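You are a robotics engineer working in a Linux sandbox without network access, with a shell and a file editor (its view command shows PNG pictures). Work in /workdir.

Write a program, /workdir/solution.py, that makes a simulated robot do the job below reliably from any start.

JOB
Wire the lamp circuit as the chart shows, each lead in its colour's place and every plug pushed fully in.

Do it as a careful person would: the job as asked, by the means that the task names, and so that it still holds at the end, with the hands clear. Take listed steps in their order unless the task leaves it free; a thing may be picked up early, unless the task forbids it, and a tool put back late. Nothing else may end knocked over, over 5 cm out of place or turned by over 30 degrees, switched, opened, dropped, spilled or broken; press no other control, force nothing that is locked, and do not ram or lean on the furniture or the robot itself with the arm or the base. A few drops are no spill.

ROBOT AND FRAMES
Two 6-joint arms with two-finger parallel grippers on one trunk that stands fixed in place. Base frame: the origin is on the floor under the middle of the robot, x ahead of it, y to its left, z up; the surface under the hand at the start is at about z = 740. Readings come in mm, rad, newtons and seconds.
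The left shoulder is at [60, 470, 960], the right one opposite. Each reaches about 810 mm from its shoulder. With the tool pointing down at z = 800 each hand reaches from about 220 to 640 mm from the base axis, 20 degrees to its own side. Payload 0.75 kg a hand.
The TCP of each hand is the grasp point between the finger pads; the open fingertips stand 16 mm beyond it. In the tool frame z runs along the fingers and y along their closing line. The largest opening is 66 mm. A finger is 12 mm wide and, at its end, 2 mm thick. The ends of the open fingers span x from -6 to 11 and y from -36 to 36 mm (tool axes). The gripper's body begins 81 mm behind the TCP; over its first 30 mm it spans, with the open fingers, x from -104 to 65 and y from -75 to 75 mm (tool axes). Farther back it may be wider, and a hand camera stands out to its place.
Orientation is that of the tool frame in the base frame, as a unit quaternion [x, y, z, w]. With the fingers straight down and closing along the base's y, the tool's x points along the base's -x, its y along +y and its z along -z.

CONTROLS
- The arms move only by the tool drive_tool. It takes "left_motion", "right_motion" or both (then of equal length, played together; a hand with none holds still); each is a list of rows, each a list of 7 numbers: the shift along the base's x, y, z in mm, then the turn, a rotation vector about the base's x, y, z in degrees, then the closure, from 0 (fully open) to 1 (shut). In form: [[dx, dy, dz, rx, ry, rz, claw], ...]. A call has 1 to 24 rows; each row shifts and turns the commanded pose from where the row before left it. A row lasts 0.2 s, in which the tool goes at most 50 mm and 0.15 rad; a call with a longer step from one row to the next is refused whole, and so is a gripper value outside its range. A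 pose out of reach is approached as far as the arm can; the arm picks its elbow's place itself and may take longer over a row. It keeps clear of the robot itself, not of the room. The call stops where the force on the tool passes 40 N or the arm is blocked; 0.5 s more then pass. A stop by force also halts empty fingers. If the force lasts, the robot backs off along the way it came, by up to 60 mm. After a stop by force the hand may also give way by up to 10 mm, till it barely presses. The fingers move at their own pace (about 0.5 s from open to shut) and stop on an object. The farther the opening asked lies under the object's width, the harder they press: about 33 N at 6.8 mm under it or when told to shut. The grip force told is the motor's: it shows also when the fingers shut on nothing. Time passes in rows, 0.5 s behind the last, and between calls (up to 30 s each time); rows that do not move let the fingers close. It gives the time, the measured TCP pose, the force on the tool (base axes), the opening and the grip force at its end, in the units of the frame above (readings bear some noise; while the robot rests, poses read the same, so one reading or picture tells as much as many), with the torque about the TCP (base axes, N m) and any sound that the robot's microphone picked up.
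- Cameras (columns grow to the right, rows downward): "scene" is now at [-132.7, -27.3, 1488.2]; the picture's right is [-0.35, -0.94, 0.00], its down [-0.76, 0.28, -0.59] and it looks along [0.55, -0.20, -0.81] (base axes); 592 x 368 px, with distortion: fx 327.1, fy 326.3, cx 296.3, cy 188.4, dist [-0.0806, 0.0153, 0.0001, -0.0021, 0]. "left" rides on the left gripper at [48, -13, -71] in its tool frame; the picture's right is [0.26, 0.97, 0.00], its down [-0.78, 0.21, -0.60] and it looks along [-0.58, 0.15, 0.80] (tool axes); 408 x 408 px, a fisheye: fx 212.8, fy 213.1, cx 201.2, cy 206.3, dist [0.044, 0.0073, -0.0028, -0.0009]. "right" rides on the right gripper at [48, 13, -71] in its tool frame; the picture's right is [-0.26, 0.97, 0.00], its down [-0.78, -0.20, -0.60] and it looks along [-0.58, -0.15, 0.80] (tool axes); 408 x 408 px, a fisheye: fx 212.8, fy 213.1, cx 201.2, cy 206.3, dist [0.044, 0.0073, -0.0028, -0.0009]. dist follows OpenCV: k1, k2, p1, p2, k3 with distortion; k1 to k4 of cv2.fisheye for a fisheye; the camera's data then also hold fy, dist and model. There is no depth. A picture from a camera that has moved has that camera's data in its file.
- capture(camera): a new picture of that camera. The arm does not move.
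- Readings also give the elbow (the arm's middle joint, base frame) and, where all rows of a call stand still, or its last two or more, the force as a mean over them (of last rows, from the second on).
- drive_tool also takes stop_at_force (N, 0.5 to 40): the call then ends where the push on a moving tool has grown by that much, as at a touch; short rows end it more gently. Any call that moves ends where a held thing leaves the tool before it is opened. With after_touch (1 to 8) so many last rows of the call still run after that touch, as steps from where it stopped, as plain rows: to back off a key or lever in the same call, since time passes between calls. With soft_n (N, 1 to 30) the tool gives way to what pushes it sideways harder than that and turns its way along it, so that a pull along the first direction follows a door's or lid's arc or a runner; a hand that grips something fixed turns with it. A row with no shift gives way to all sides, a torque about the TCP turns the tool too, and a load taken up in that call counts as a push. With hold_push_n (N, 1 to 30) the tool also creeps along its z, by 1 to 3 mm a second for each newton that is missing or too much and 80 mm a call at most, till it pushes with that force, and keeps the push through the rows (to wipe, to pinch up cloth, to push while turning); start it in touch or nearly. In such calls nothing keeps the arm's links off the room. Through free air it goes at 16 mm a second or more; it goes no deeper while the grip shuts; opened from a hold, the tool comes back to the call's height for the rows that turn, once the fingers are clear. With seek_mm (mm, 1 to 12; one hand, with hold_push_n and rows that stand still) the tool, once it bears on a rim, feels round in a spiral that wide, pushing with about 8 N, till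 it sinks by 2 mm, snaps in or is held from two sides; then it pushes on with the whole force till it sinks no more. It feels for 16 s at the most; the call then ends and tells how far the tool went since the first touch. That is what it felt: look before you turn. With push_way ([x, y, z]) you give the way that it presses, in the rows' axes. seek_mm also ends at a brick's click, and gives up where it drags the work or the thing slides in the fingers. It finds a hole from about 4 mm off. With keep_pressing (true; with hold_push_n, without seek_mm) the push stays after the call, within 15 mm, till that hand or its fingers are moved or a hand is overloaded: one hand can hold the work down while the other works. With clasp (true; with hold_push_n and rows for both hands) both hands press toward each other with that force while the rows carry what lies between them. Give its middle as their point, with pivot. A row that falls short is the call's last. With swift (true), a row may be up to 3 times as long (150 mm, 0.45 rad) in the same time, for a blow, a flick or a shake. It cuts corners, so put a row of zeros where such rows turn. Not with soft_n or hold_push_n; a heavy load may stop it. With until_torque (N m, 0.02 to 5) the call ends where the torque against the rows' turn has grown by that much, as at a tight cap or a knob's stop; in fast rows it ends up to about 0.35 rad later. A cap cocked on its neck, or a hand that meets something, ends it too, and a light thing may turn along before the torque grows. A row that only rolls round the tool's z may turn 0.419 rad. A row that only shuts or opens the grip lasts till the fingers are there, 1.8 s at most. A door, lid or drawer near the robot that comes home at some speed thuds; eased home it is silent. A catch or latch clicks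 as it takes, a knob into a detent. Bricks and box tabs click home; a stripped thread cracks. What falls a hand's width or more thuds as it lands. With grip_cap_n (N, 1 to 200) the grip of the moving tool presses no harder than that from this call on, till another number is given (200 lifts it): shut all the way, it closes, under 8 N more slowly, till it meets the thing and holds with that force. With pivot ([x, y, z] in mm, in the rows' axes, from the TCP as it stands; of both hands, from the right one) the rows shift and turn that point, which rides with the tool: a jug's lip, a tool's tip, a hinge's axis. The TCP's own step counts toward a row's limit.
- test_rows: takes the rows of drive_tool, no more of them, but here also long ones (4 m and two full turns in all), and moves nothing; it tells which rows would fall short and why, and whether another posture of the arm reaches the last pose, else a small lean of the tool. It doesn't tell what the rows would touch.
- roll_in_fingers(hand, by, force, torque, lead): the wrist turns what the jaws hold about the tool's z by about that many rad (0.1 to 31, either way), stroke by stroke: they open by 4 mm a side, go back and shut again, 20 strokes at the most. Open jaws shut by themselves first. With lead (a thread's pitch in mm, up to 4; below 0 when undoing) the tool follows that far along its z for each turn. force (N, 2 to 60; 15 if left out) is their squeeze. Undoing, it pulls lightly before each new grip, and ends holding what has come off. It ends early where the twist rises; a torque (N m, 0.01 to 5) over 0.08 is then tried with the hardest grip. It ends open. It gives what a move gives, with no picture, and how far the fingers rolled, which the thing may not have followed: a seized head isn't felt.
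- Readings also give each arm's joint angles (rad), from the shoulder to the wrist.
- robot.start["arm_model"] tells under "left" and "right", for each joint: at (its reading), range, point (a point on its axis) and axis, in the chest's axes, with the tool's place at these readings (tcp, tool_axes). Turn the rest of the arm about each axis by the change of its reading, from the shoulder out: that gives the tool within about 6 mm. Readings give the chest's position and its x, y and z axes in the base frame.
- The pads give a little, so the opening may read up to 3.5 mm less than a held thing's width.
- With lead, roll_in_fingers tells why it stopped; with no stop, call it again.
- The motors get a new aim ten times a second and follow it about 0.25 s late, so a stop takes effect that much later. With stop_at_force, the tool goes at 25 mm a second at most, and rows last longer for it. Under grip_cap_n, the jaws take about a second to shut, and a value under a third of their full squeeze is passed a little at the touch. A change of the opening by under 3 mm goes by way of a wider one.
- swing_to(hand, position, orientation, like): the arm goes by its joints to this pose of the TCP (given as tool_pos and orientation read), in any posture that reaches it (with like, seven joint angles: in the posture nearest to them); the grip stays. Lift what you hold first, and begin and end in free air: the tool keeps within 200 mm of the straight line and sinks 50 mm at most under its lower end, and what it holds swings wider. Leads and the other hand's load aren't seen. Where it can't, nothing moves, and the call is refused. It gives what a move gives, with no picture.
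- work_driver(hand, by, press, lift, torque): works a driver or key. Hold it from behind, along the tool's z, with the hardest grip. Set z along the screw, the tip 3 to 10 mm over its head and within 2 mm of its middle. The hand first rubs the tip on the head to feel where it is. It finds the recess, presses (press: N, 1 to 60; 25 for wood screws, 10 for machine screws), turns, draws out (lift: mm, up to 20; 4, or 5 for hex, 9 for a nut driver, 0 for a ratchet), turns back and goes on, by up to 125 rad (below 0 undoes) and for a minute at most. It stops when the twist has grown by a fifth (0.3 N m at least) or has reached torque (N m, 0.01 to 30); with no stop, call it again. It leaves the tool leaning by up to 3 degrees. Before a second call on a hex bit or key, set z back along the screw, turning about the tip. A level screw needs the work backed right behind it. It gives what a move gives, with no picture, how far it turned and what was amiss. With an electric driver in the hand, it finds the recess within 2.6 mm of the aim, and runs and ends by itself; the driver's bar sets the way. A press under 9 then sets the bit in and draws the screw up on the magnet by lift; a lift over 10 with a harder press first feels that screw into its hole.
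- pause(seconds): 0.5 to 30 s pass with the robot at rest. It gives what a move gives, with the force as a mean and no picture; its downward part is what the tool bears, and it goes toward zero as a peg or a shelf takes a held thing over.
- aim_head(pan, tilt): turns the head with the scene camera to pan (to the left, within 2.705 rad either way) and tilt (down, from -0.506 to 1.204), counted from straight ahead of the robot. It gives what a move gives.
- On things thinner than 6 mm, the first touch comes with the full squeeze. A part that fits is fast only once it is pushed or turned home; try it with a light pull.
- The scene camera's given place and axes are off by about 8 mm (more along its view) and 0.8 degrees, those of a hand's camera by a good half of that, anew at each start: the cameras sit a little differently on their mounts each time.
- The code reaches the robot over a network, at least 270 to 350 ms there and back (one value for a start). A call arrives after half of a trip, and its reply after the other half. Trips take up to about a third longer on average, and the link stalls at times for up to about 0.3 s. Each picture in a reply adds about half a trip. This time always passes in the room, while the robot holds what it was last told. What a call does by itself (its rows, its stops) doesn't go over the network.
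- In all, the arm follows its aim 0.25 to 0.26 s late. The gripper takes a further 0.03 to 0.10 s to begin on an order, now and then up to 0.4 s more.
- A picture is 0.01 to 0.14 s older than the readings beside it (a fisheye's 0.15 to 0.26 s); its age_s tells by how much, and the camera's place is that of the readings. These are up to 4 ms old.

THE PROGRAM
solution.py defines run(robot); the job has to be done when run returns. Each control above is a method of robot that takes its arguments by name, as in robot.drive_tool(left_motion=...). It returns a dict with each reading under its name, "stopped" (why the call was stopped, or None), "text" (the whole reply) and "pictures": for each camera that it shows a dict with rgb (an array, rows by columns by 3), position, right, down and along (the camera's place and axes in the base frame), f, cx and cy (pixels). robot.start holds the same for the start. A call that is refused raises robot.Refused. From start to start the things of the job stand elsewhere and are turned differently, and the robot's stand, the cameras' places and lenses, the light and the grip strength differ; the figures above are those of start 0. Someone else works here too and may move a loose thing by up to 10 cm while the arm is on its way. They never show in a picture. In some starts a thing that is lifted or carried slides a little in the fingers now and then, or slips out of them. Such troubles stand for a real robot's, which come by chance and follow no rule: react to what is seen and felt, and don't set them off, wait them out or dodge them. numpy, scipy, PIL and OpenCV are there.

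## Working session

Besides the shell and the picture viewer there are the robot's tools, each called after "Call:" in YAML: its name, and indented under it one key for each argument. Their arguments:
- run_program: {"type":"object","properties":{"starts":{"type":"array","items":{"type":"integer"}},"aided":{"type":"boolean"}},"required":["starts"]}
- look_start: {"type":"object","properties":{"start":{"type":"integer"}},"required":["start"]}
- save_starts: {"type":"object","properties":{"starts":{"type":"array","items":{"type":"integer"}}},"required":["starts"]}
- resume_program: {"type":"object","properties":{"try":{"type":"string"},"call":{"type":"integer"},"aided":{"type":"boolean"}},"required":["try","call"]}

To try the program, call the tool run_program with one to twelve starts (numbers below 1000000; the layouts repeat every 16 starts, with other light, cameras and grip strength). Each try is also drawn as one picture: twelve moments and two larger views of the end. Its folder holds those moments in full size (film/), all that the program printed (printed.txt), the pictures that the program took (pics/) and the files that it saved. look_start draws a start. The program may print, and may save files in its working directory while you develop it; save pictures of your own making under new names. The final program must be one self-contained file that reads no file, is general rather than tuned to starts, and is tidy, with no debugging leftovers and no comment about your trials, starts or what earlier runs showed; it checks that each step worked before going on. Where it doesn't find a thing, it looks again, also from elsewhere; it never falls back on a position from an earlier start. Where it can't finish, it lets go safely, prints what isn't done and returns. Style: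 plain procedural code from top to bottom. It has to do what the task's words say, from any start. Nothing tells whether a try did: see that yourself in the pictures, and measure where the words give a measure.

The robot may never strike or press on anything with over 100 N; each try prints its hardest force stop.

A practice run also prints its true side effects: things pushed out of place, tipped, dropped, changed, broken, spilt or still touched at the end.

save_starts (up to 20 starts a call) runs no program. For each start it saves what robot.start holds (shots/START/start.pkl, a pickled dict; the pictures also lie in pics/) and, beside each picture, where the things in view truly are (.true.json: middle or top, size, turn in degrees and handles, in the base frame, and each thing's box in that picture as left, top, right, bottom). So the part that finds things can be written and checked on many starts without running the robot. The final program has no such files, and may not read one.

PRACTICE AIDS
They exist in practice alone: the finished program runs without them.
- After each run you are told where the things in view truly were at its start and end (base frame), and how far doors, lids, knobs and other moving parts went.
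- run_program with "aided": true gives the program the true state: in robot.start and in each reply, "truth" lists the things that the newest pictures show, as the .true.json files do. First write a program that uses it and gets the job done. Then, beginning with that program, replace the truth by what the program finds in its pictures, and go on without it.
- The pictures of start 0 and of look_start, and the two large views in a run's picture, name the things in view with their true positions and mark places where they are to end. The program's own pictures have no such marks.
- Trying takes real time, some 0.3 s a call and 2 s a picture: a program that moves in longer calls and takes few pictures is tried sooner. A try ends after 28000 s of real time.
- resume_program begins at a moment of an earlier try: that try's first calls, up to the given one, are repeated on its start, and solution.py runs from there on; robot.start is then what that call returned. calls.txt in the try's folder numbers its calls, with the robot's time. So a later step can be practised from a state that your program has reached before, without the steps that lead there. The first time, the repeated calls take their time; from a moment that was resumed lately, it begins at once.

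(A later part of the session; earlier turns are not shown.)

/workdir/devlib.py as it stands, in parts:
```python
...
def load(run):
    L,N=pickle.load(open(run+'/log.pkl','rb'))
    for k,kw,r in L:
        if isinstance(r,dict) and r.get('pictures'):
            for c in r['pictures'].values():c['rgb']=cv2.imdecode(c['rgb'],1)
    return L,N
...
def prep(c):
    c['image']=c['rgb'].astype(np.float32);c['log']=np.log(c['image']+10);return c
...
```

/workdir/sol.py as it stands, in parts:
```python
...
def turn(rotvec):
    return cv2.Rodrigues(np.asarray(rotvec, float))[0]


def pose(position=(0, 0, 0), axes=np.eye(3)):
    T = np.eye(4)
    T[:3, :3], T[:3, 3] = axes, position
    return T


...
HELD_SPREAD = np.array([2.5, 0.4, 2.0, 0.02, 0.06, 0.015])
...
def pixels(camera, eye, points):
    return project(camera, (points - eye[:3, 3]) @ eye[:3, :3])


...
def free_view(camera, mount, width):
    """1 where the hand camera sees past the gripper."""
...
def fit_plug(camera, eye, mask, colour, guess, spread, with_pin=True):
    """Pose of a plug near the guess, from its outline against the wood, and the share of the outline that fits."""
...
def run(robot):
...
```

```bash
cd /workdir; sed -n 250,560p parts/f_act.py
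```

```text
    frame, (goal, sight) = socket_pose(w.state, socket), mouth_pose(w, arm, socket, roll)
    ring, costs = carry(frame, solid([(0, 5, 5), (0, 9, 9)])), {}
    for step in range(-widest, widest + 1, 2):
        eye = shifted(goal, on_approach(sight, 35) + frame[:3, 1] * step) @ arm.mount
        costs[step] = 0.015 * abs(step) - sample(view.free, pixels(view.camera, eye, ring)[None]).mean()
    return frame[:3, 1] * min(costs, key=costs.get)


def stage(w, arm, job, widest):
    """Line the plug up before its socket, with both in sight; gives the turn about the pin and the side step."""
    step = np.zeros(3)
    for attempt in range(4):
        cost, roll = best_roll(w, arm, job.socket, np.linalg.inv(arm.held))
        if cost > 100:
            return None
        goal, sight = mouth_pose(w, arm, job.socket, roll)
        goal = shifted(goal, on_approach(sight, 70) + UP * 8 + step)
        if np.linalg.norm(gap(goal, tool(arm))[:3]) < 90 and tool(arm)[2, 3] > 780:
            travel(w, arm, [shifted(goal, [-12, 0, 6]), goal], rest=1)
        else:
            cross_to(w, arm, goal, rest=1)
        view = look(w, arm)
        held = see_held(arm, view, job.colour) if holds(arm) else None
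        if held is None:
            return None
        arm.held = held
        step = side_step(w, arm, view, job.socket, roll, widest)
        askew = np.linalg.norm(np.cross((tool(arm) @ held)[:3, 0], socket_pose(w.state, job.socket)[:3, 0]))
        note('stage', askew=np.degrees(askew), step=step[1], seen=job.socket in view.seen)  # DEV
        if askew < 0.055 and (job.socket in view.seen or attempt > 1):
            break
        if job.socket not in view.seen and attempt > 0:
            loosen_box(w, job.socket[0], 2.5, 0.02)
    return roll, step


def run_up(w, arm, job, roll, step, aside):
    """Lead the pin to the mouth in ever shorter steps; gives how far left and up of the estimate it arrived."""
    target = tip(arm)
    for before, gain, across in ((50, 1, 1), (35, 1, 1), (24, 1, 0.55), (14, 0.8, 0.1), (8, 0.6, 0), (3, 0.5, 0), (-2, 0.4, 0)):
        frame, sight = socket_pose(w.state, job.socket), mouth_pose(w, arm, job.socket, roll)[1]
        target, last = carry(frame, np.r_[0, aside + PIN_DROOP]) + on_approach(sight, before) + step * across, target
        advance(w, arm, target - last + gain * (last - tip(arm)), step=10)
        note('run', before=before, e=tip(arm) - target, f=arm.force, rot=gap(tool(arm), mouth_pose(w, arm, job.socket, roll)[0])[3:])  # DEV
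        if not holds(arm):
            return None
        if 5 < before < 40:
            view = look(w, arm)
            held = see_held(arm, view, job.colour)
            if held is None:
                return None
            if np.linalg.norm(np.subtract(*pixels(view.camera, arm.mount, np.array([held[:3, 3], arm.held[:3, 3]])))) > 3:
                arm.held = held
    look(w, arm)  # DEV
    off = tip(arm) - frame[:3, 3]
    return ((off - sight * (off @ frame[:3, 0])) @ frame[:3, :3])[1:]


def push_home(w, arm, socket, limit):
    """Push the lined-up plug along its axis, letting the socket guide it, till it snaps home; tells whether the pin went in."""
    frame, free, rest = socket_pose(w.state, socket), arm.lag.copy(), arm.force
    start, axis, felt = tool(arm), frame[:3, 0], 0.0
    depth = (tip(arm) - frame[:3, 3]) @ axis
    went_in, w.snapped = socket in w.seated, False
    for _ in range(14):
        moved = tool(arm)[:3, 3] - start[:3, 3]
        q = joints_for(arm, shifted(start, 0.7 * moved + axis * (0.3 * moved @ axis + 4)), arm.q, arm.errors)
        if q is None:
            break
        force = axis * min(felt + (3 if went_in else 0.5), limit)
        wrench = np.r_[force, np.cross(start[:3, :3] @ arm.held[:3, 3], force)]
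        lead = q - arm.q + chain(arm, q)[1].T @ wrench / STIFFNESS
        share = min(1, MOST_LEAD / np.abs(lead + free).max())
        done = drive(w, arm, [chain(arm, arm.q + free + share * lead)[0]], step=6)
        gained = (tip(arm) - frame[:3, 3]) @ axis - depth
        depth, felt = depth + gained, max(0, (rest - arm.force) @ axis)
        went_in = went_in or depth > 7 or w.snapped
        note('push', depth=depth, felt=felt, side=tool(arm)[:3, 3] - start[:3, 3], f=arm.force - rest)  # DEV
        stuck = (felt > limit or share < 1) and gained < 1.5 if went_in else felt > 7.5
        if w.snapped or stuck or not (done and holds(arm)):
            break
    drive(w, arm, [chain(arm, arm.q + free)[0]], step=12)
    for box in range(4):
        loosen_box(w, box, *((5, 0.05) if box == socket[0] and went_in else (0.5, 0.004)))
    if went_in:
        w.seated.add(socket)
    if w.snapped:
        w.home.add(socket)
    return went_in


def push_again(w, arm, socket, roll):
    """Let a plug that is partly in straighten, take it anew and push it on; tells whether the fingers found it."""
    grip = np.linalg.inv(arm.held)
    plug = level(tool(arm) @ arm.held) @ pose([-2, 0, SOCKET_HEIGHT - 6]) @ roll
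    release(w, arm)
    view = look(w, arm)
    fit, share = best_fit(view, view.eye, w.chart[socket], [plug @ pose([x, 0, 0]) for x in (-4, 0, 3)], SEATED_SPREAD, False)
    note('seat', share=share, plug=fit, guess=plug, bare=0, off=gap(tool(arm), fit @ grip))  # DEV
    if share > 0.35:
        plug = fit
        sight_seated(w, socket, plug)
    goal = shifted(plug @ grip, -UP)
    if abs(gap(goal, tool(arm))[5]) > 0.035 or np.linalg.norm(gap(goal, tool(arm))[:3]) > 5:
        travel(w, arm, [goal], rest=1)
    for _ in range(2):
        across = (np.linalg.inv(tool(arm)) @ goal)[1, 3]
        if abs(across) > 1:
            advance(w, arm, tool(arm)[:3, 1] * across)
    note('regrip', off=gap(tool(arm), goal))  # DEV
    arm.held = centred(np.linalg.inv(tool(arm)) @ plug)
    shut(w, arm)
    return arm.width > 9 and push_home(w, arm, socket, 23)


def secure(w, arm, socket, roll):
    """Push a plug again till it snaps home, three times at most; tells whether it was still there."""
    return all(socket in w.home or push_again(w, arm, socket, roll) for _ in range(3))


def come_back(w, socket):
    """Go back to a plug that hasn't snapped home, with the other hand if that suits."""
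    grip = grip_pose(*GRIPS[0])
    options = [(*best_roll(w, arm, socket, grip), arm) for arm in w.arms]
    _, roll, arm = min(options, key=lambda option: option[0] + 2 * w.missed.count((socket, option[2].name)))
    note('plan', colour=w.chart[socket], socket=socket, plug=np.eye(4), aside=False)  # DEV
    note('aim', arm=arm.name, way=None, plug=np.eye(4))  # DEV
    w.missed.append((socket, arm.name))
    goal = socket_pose(w.state, socket) @ pose([PIN - 4, 0, 0]) @ roll @ grip
    take_turn(w, arm)
    if cross_to(w, arm, shifted(goal, [-12, 0, 48]), closure=closure_for(OPENING), rest=1):
        travel(w, arm, [goal], step=15, rest=1)
        arm.held = np.linalg.inv(grip)
        if not secure(w, arm, socket, roll):
            w.seated.remove(socket)
        let_go(w, arm)
    note('result', result='back' + '?' * (socket not in w.home))  # DEV


def likeliest_aside(misses):
    """Where beside the estimate the hole most likely is, after misses at these places."""
    span = np.arange(-40, 41) / 10
    places = np.stack(np.meshgrid(span, span), -1)
    belief = (1 + (places ** 2).sum(2) / 2) ** -2
    for miss in misses:
        belief *= 1 - 0.9 * np.exp(-((places - miss) ** 2).sum(2) ** 2)
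    return places.reshape(-1, 2)[cv2.GaussianBlur(belief, (0, 0), 7).argmax()]


def insert(w, arm, job):
    """Put the held plug into its socket."""
    misses = []
    for widest in (12, 6, 2, 10, 6, 0, 16, 4):
        way, aside = stage(w, arm, job, widest), likeliest_aside(misses)
        arrived = None if way is None else run_up(w, arm, job, *way, aside)
        if arrived is None:
            return
        went_in = np.linalg.norm(arrived - aside) < 2.5 and push_home(w, arm, job.socket, 20)
        note('poke', at=arrived, went_in=went_in)  # DEV
        if went_in:
            secure(w, arm, job.socket, way[0])
            return
        misses.append(arrived)
        drive(w, arm, [shifted(arm.aim, -socket_pose(w.state, job.socket)[:3, 0] * 30)])


def count_near(plugs, plug):
    return sum(np.linalg.norm(middle(other) - middle(plug)) < 25 for other in plugs)


def loose_plugs(w, scene):
    """A job for each empty socket: roughly where its plug lies, or else the next place at which to look for it."""
    boxes, jobs = w.state[48:].reshape(4, 3), []
    area = (235, boxes[:, 0].mean()), (boxes[3, 1] - 220, boxes[0, 1] + 150)
    for colour in COLOURS:
        sockets = [socket for socket in SOCKETS if w.chart[socket] == colour and socket not in w.seated]
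        spots = [(score + 0.3 * (plug[0, 0] > 0.5) - 0.45 * count_near(w.refuted, plug), plug)
                 for plug, score in (spot_plugs(scene, colour, *area) if sockets else [])
                 if 265 < middle(plug)[0] < boxes[:, 0].mean() - BOX_DEPTH / 2]
        plugs = [plug for score, plug in sorted(spots, key=lambda spot: -spot[0])[:len(sockets)] if score > 0.45]
        plugs.sort(key=lambda plug: -plug[1, 3])
        if len(plugs) < len(sockets):
            sockets.sort(key=lambda socket: sum(abs(socket_pose(w.state, socket)[1, 3] - plug[1, 3]) for plug in plugs))
        for socket in sockets[len(plugs):]:
            x, y = ((-70, 0), (-130, 60), (-130, -60), (-65, 80), (-65, -80))[w.tries[socket] % 5]
            plugs.append(lying(*carry(socket_pose(w.state, socket), [x, y, 0])[:2], 0))
        jobs += [SimpleNamespace(colour=colour, plug=plug, socket=socket) for plug, socket in zip(plugs, sockets)]
    return jobs


def close_in(w, scene, job, aside):
    """Bring a hand over a job's plug; gives the plug's exact pose and the plan for it, or None."""
    plug, way = job.plug, plan(w, scene, job, job.plug, np.zeros(len(HANDLES)), aside)
    for _ in range(3):
        arm = way[0] if way else w.arms[int(plug[1, 3] < 0)]
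        take_turn(w, arm)
        note('aim', arm=arm.name, way=way and way[1:], plug=plug)  # DEV
        if way:
            hover(w, arm, plug, way[1])
            view = look(w, arm)
        else:
            view = view_point(w, arm, middle(plug), 200, [(0, 10), (0, -15), (-25 * arm.side, 25)], 66)
        plugs = find_plugs(bare_table(w, view), job.colour) if view else []
        if not count_near(plugs, plug):
            w.refuted.append(plug)
        plug = min(plugs, key=lambda found: np.linalg.norm(middle(found) - middle(plug)), default=None)
        note('hover', plug=plug, crowd=plugs and crowding(view, job.colour, plug))  # DEV
        way = plan(w, scene, job, level(plug), crowding(view, job.colour, plug), aside) if plugs else None
        if way is None:
            return None
        off = gap(over(plug, way[1], 48), tool(way[0]))
        if np.linalg.norm(off[:3]) < 16 and np.linalg.norm(off[3:]) < 0.11:
            return (plug, *way)
    take_turn(w, way[0])
    hover(w, way[0], plug, way[1])
    return (plug, *way)


def work_on(w, scene, job, aside):
    """Take a plug to its socket, or aside if that is asked for or needed first."""
    note('plan', colour=job.colour, socket=job.socket, plug=job.plug, aside=aside)  # DEV
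    way = close_in(w, scene, job, aside)
    if way is None:
        note('result', result='no way')  # DEV
        return
    plug, arm, grip, place = way
    note('way', arm=arm.name, grip=grip, place=place)  # DEV
    result = 'no grip'  # DEV
    if pick(w, arm, job.colour, plug, grip, place is None):
        result = 'moved' if place is not None else 'in'  # DEV
        if place is not None:
            put_down(w, arm, place)
        else:
            insert(w, arm, job)
            if job.socket not in w.home:
                result = 'missed' if job.socket not in w.seated else 'short'  # DEV
                w.missed.append((job.socket, arm.name))
            if job.socket not in w.seated and arm.width > 9:
                put_down(w, arm, level(plug))
    let_go(w, arm)
    look(w, arm)  # DEV
    note('result', result=result)  # DEV


def next_plug(w, scene):
    """Plug in the plug whose cable will be least in the others' way, or first move aside one that it would cover."""
    jobs = loose_plugs(w, scene)
    hindered = np.array([[hindrance(w, job.socket, other.colour, other.plug) for other in jobs] for job in jobs])
    first = np.argmin(hindered.sum(1) + [0.3 * w.tries[job.socket] for job in jobs])
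    moves = [(cost, job) for job, worst in zip(jobs, hindered.max(0))
             if min(worst, hindered[first].max()) > 0.5 and w.cleared.count(job.socket) < 2
             for cost, _ in free_places(w, scene, job, job.plug, HANDLES[0])[:1]]
    if moves:
        job = min(moves, key=lambda move: move[0])[1]
        w.cleared.append(job.socket)
        work_on(w, scene, job, True)
    else:
        w.tries[jobs[first].socket] += 1
        work_on(w, scene, jobs[first], w.tries[jobs[first].socket] % 3 == 0)


def wire_up(w):
    for arm in w.arms:
        arm.parked = travel(w, arm, [park_pose(arm)])
    seen = overview(w, True)
    if seen is None:
        print("The boxes and their chart were not made out.")
        return
    w.chart = seen.chart
    start_estimate(w, seen.middles)
    for arm in w.arms[::-1]:
        take_turn(w, arm)
        if not (learn_mount(w, arm) and learn_arm(w, arm)):
            print("The %s hand could not be calibrated." % arm.name)
            return
    for _ in range(24):
        scene = survey(w)
        if scene is None:
            break
        if len(w.home) == len(SOCKETS):
            w.seated = {socket for socket in SOCKETS if sticks_out(w, scene, socket)}
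            w.home &= w.seated
            note('check', seated=set(w.seated))  # DEV
        short = [socket for socket in w.seated - w.home if w.tries[socket] < 5]
        if short:
            w.tries[short[0]] += 1
            come_back(w, short[0])
        elif len(w.seated) < len(SOCKETS):
            next_plug(w, scene)
        else:
            break


def run(robot):
    w = SimpleNamespace(robot=robot, arms=[make_arm(robot.start, name) for name in ("left", "right")], snapped=False,
                        seated=set(), home=set(), refuted=[], missed=[], cleared=[], tries=dict.fromkeys(SOCKETS, 0))
    try:
        wire_up(w)
    except robot.Refused as refusal:
        print("The robot refused a call: %s" % refusal)
        for arm in w.arms:
            arm.aim = arm.read
            if arm.held is not None:
                put_down(w, arm, level(shifted(tool(arm) @ arm.held, [-50, 0, 0])))
                let_go(w, arm)
    take_turn(w, None)
    for box, right in sorted(set(SOCKETS) - w.home):
        print("Not done: no plug is fully in the %s socket of the %s." % (("left", "right")[right], BOXES[box].name))
```

```bash
cd /workdir; cat an42.py; echo ------; cat an41.py; echo -----; cat res.py; echo ----; cat devlib.py | head -60; ls runs | tail -30; df -h /workdir | tail -1
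```

```text
from rep import *
import glob,pickle,sys
from multiprocessing import Pool
def one(run):
    L,N=load(run);out=[]
    for i,t,k in N:
        if t=='shut':held=k['held']
        if t=='look':lk=k
        if t=='held':
            cam=prep(L[i][2]['pictures'][lk['arm']]);mount=lk['mount'];mask=free_view(cam,mount,lk['width'])
            def fit(g):
                p,s=fit_plug(cam,mount,mask,k['colour'],g,HELD_SPREAD)
                return p,s,s*len(plug_outline(cam,mount,mask,p,True)[0])
            a=fit(centred(held));b=None
            if a[1]<0.6:
                b=max([fit(centred(held) @ pose([slide - 34, 0, 0], turn([0, tipped, 0])) @ pose([34, 0, 0])) for slide in (-6, 0, 6) for tipped in (-0.5,-0.25, 0, 0.25)],key=lambda f:f[2])
            c=b if b and b[2]>1.35*a[2] else a
            px=np.linalg.norm(np.subtract(*pixels(cam,mount,np.array([c[0][:3,3],held[:3,3]]))))
            out.append((run[5:],i,k['colour'],a,b,held,px))
            if px>3 or N[[n for n,x in enumerate(N) if x[0]==i and x[1]=='held'][0]+1][1]=='stage':held=c[0]
    return out
if __name__=='__main__':
    R=sum(Pool(2).map(one,[r[:-8] for r in sorted(glob.glob('runs/01[67]_*/log.pkl'))]),[])
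    pickle.dump(R,open('tmp/held.pkl','wb'))
    print(len(R),sum(r[4] is not None for r in R))
    ratio=np.array([r[4][2]/max(r[3][2],1) for r in R if r[4]]);print(np.histogram(ratio,[0,1,1.1,1.2,1.3,1.35,1.5,2,99])[0])
    for run,i,c,a,b,h,px in R:
        if b and b[2]>1.2*a[2] or a[1]<.4:print(run,i,c,'%.2f/%d %.2f/%d'%(a[1],a[2],b[1],b[2]),r1(gap(np.linalg.inv(h)@b[0],np.eye(4))*[1,1,1,57,57,57]),'px %.1f'%px)
------
from rep import *
import glob
ims=[]
for run in sorted(glob.glob('runs/01[67]_*')):
    L,N=load(run);n=0
    for i,t,k in N:
        if t=='shut':h0=k['held'];prev=i-1
        if t=='look':lk=k
        if t=='held':
            n+=1
            d=gap(np.linalg.inv(k['before'])@k['held'],np.eye(4))[3:]*57.3;d0=gap(np.linalg.inv(h0)@k['held'],np.eye(4))[3:]*57.3
            if abs(d[1])>7:print(run[5:],prev,i,k['colour'],'%.2f'%k['share'],r1(d[1]),r1(d0[1]),r1((np.linalg.inv(k['before'])@k['held'])[:3,3]))
            prev=i
-----
from rep import *
for run in sys.argv[1:]:
    L,N=load('runs/'+run);n=-1;out=[];mv=0
    for i,t,k in N:
        if t=='plan':n+=1;p=(n,i,k['colour'],k['socket']);pk=0;arm='-';seat=0;asd='*'*k['aside']
        if t=='aim':arm=k['arm'][0]
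        if t=='poke':pk+=1
        if t=='survey':mv=max(mv,np.linalg.norm(k['moved'],axis=1).max())
        if t=='seat':seat+=1
        if t=='result':
            tt=truetip(L,i,*p[2:]);g='' if tt is None or k['result'] not in('in','short','back','back?') or 16.5-tt[0][0]<1.1 else ' gap%.0f'%(16.5-tt[0][0])
            out.append('%d:%d %s%d%d%s%s %s%s%s%s'%(p[0],p[1],p[2][:3],*p[3],arm,asd,k['result'],'(%d)'%pk if pk>1 else '','+'*seat,g))
    print(run,len(L),'mv%.0f'%mv,'snaps',sum('heard' in r and 'snap' in r['heard'] for m,kw,r in L if isinstance(r,dict)),{r['heard'] for m,kw,r in L if isinstance(r,dict) and 'heard' in r}-{'snap'} or '',' | '.join(out))
----
import pickle,numpy as np,cv2,glob,json
np.set_printoptions(precision=2,suppress=True,linewidth=220)
def load(run):
    L,N=pickle.load(open(run+'/log.pkl','rb'))
    for k,kw,r in L:
        if isinstance(r,dict) and r.get('pictures'):
            for c in r['pictures'].values():c['rgb']=cv2.imdecode(c['rgb'],1)
    return L,N
def truth(st):
    out=[]
    for f in('scene','left','right'):
        for t in json.load(open(f'shots/{st%16}/pics/000_{f}.true.json'))['things']:
            if not any(o['name']==t['name'] and np.linalg.norm(np.subtract(o['centre'],t['centre']))<5 for o in out):out.append(t)
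    return out
def prep(c):
    c['image']=c['rgb'].astype(np.float32);c['log']=np.log(c['image']+10);return c
def grid(ims,cols,f='tmp/a.png'):
    h=max(i.shape[0] for i in ims);w=max(i.shape[1] for i in ims)
    ims=[cv2.copyMakeBorder(i,0,h-i.shape[0],0,w-i.shape[1],0) for i in ims]
    while len(ims)%cols: ims.append(ims[0]*0)
    cv2.imwrite(f,np.vstack([np.hstack(ims[i:i+cols]) for i in range(0,len(ims),cols)])[:,:,::-1])
015_start2
015_start3
015_start4
015_start6
015_start7
016_start1
016_start10
016_start11
016_start12
016_start13
016_start14
016_start15
016_start2
016_start3
016_start5
016_start8
016_start9
017_start100
017_start102
017_start103
017_start104
017_start105
017_start107
017_start109
017_start110
017_start111
017_start96
017_start97
017_start99
018_start96
/dev/vda        252G  2.7G   79G   4% /
```

```bash
cd /workdir; grep -n -A12 "^def see_held" parts_016/f_act.py; cat rep.py | head -60; python3 res.py 016_start1 016_start10 016_start11 016_start12 016_start13 016_start14 016_start15 016_start2 016_start3 016_start5 016_start8 016_start9
```

```text
206:def see_held(arm, view, colour):
207-    """How the plug sits in the fingers, even if it has slid or tipped in them; None if it isn't made out."""
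208-    held, share = best_fit(view, arm.mount, colour, [centred(arm.held)], HELD_SPREAD)
209-    if share < 0.55:
210-        guesses = [centred(arm.held) @ pose([slide - 34, 0, 0], turn([0, tipped, 0])) @ pose([34, 0, 0])
211-                   for slide in (-6, 0, 6) for tipped in (-0.25, 0, 0.25)]
212-        other, better = best_fit(view, arm.mount, colour, guesses, HELD_SPREAD)
213-        held, share = (other, better) if better > share + 0.12 else (held, share)
214-    note('held', held=held, before=arm.held, share=share, colour=colour)  # DEV
215-    return held if share > 0.35 else None
216-
217-
218-def mouth_pose(w, arm, socket, roll):
from devlib import *
from sol import *
import sys
NM=('switch box','battery supply','ammeter','lamp box')
def tr(L,i):
    for j in range(i,-1,-1):
        if isinstance(L[j][2],dict) and L[j][2].get('truth'): return L[j][2]['truth']
def truetip(L,i,col,s):
    T=tr(L,i)
    if T is None: return None
    T=T['things'] if isinstance(T,dict) else T
    b=[t for t in T if t['name']==NM[s[0]]];P=[t for t in T if t['name']==col+' banana plug']
    if not b or not P:return None
    st=np.zeros(60);st[48+3*s[0]:51+3*s[0]]=b[0]['centre'][:2]+[np.radians(b[0]['yaw']+90)];F=socket_pose(st,s)
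    p=min(P,key=lambda t:np.linalg.norm(F[:3,3]-[25,0,0]-t['centre']));h=np.radians(p['yaw']+90)
    return carry(np.linalg.inv(F),p['centre']+29.5*np.array([np.cos(h),np.sin(h),0])).round(1),p['yaw']-b[0]['yaw'],b[0]['centre'][:2]+[b[0]['yaw']+90]
def relsock(L,i,col,s):
    t=truetip(L,i,col,s)
    return '' if t is None else 'true tip %s yaw %d box %s'%t
r1=lambda x:np.round(x,1).tolist()
ph=lambda p:None if p is None else r1(np.r_[middle(p),np.degrees(heading_of(p))])
gr=lambda g:(round(np.degrees(np.arcsin(g[0,2]))),-g[0,3])
if __name__=='__main__':
    L,N=load('runs/'+sys.argv[1]);want=[int(a) for a in sys.argv[2:]];n=-1;col=None
    for i,tag,k in N:
        if tag=='plan':n+=1;col,s=k['colour'],k['socket']
        if n not in want:continue
        if tag=='plan':print('==',n,i,col,s,k['aside'],ph(k['plug']))
        elif tag=='aim':print(' aim',k['arm'],k['way'] and (gr(k['way'][0]),ph(k['way'][1])))
        elif tag=='way':print(' way',k['arm'],gr(k['grip']),ph(k['place']))
        elif tag=='look':print('  look',i,k['seen'],r1(socket_pose(k['state'],s)[:2,3]),relsock(L,i,col,s) if k['held'] is not None or k['tool'][2,3]>780 else '')
        elif tag=='hover':print(' hover',ph(k['plug']),np.round(k['crowd'],3).tolist())
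        elif tag=='down':print(' down',r1(k['e']),r1(k['rot']*57.3),r1(k['f']))
        elif tag=='fit':print(' fit %.2f'%k['share'],ph(k['plug']),np.round(k['crowd'],3).tolist())
        elif tag=='shut':print(' shut',k['width'],r1(k['held'][:3,3]))
        elif tag=='held':print(' held %.2f'%k['share'],r1((np.linalg.inv(k['before'])@k['held'])[:3,3]),r1(gap(np.linalg.inv(k['before'])@k['held'],np.eye(4))[3:]*57.3))
        elif tag=='run':print(' run',k['before'],r1(k['e']),r1(k['f']),r1(k['rot']*57.3) if k['before']<1 else '')
        elif tag=='push':print(' push d%.1f f%.1f'%(k['depth'],k['felt']),r1(k['side']),r1(k['f']),L[i][2]['stopped'] or '')
        elif tag=='seat':print(' seat %.2f bare %.1f'%(k['share'],k['bare']),ph(k['plug']),r1(k['off']*[1,1,1,57,57,57]))
        elif tag=='regrip':print(' regrip',r1(k['off']*[1,1,1,57,57,57]))
        elif tag=='survey':print(' survey',i,r1(k['moved'].ravel()))
        else:print(' ',tag,i,{a:(np.round(b,2).tolist() if isinstance(b,(np.ndarray,float)) else b) for a,b in k.items()})
016_start1 417 mv15 snaps 8  0:36 red01l in | 1:71 red10l moved | 2:91 blu21r in | 3:128 blu30r in | 4:163 yel00l in | 5:200 bla31r in | 6:235 red10l in(2) | 7:289 yel20l* moved | 8:307 bla11l in(3) | 9:381 yel20l in
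016_start10 393 mv8 snaps 8  0:36 red01l in | 1:74 red10l in(2) | 2:132 blu21r in(2) | 3:190 blu30r in | 4:226 yel00l in | 5:267 bla11r in(2) | 6:320 yel20r in | 7:356 bla31r in
016_start11 393 mv7 snaps 7  0:34 red01l in | 1:72 red10l in(2) | 2:126 blu21l in | 3:166 blu30r in | 4:200 yel00l in | 5:235 bla31r in | 6:270 yel20l in | 7:307 bla11l no way | 8:312 bla11l no way | 9:317 bla11l* no way | 10:322 bla11l no way | 11:327 bla11l no way | 12:332 bla11l* no way | 13:337 bla11l no way | 14:342 bla11l no way | 15:347 bla11l* no way | 16:352 bla11l no way | 17:357 bla11l no way | 18:362 bla11l* no way | 19:367 bla11l no way | 20:372 bla11l no way | 21:377 bla11l* no way | 22:382 bla11l no way | 23:387 bla11l no way
016_start12 370 mv10 snaps 8  0:32 red01l in | 1:74 red10l in(2) | 2:130 blu21l in | 3:165 blu30r in | 4:201 yel00l in | 5:244 bla31r in | 6:279 yel20l* moved | 7:297 bla11l in | 8:333 yel20l in
016_start13 341 mv9 snaps 8  0:36 red01l in | 1:73 red10l in | 2:107 blu21r in | 3:142 blu30r in | 4:177 yel00l in | 5:213 bla31r in | 6:248 yel20r in | 7:285 bla11l in(2)
016_start14 470 mv8 snaps 8  0:36 red01l in | 1:75 red10l no way | 2:80 blu21r in | 3:116 blu30r in | 4:153 yel00l in | 5:190 bla31r in(2) | 6:243 red10l in(7) | 7:395 yel20r in | 8:433 bla11r inTraceback (most recent call last):
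  File "/workdir/res.py", line 3, in <module>
    L,N=load('runs/'+run);n=-1;out=[];mv=0
        ~~~~^^^^^^^^^^^^^
  File "/workdir/devlib.py", line 4, in load
    L,N=pickle.load(open(run+'/log.pkl','rb'))
                    ~~~~^^^^^^^^^^^^^^^^^^^^^
FileNotFoundError: [Errno 2] No such file or directory: 'runs/016_start15/log.pkl'
```

```bash
cd /workdir; cat > an43.py <<'E'
from rep import *
import glob,pickle,sys
from multiprocessing import Pool
def one(run):
    L,N=load(run);out=[]
    for i,t,k in N:
        if t=='shut':h0=k['held'];i0=i;pk=0
        if t=='poke':pk+=1
        if t=='look':lk=k
        if t=='held':
            cam=prep(L[i][2]['pictures'][lk['arm']]);mount=lk['mount'];mask=free_view(cam,mount,lk['width'])
            def fit(g):
                p,s=fit_plug(cam,mount,mask,k['colour'],g,HELD_SPREAD)
                return p,s,pixels(cam,mount,p[:3,3])
            a=fit(h0);b=[]
            if a[1]<0.62:
                b=[fit(h0 @ pose([slide - 34, 0, 0], turn([0, tipped, 0])) @ pose([34, 0, 0])) for slide in (-6, 0, 6) for tipped in (-0.5,-0.25, 0, 0.25)]
            out.append((run[5:],i0,i,pk,k['colour'],h0,a,b,k['held'],k['share'],pixels(cam,mount,h0[:3,3]),pixels(cam,mount,k['held'][:3,3])))
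    return out
if __name__=='__main__':
    R=sum(Pool(2).map(one,[r[:-8] for r in sorted(glob.glob('runs/01[67]_*/log.pkl'))],1),[])
    pickle.dump(R,open('tmp/held43.pkl','wb'));print(len(R),sum(bool(r[7]) for r in R))
E
time OMP_NUM_THREADS=1 python3 an43.py
```

```text
1146 322
real	2m12.626s
user	3m58.192s
sys	0m12.143s
```

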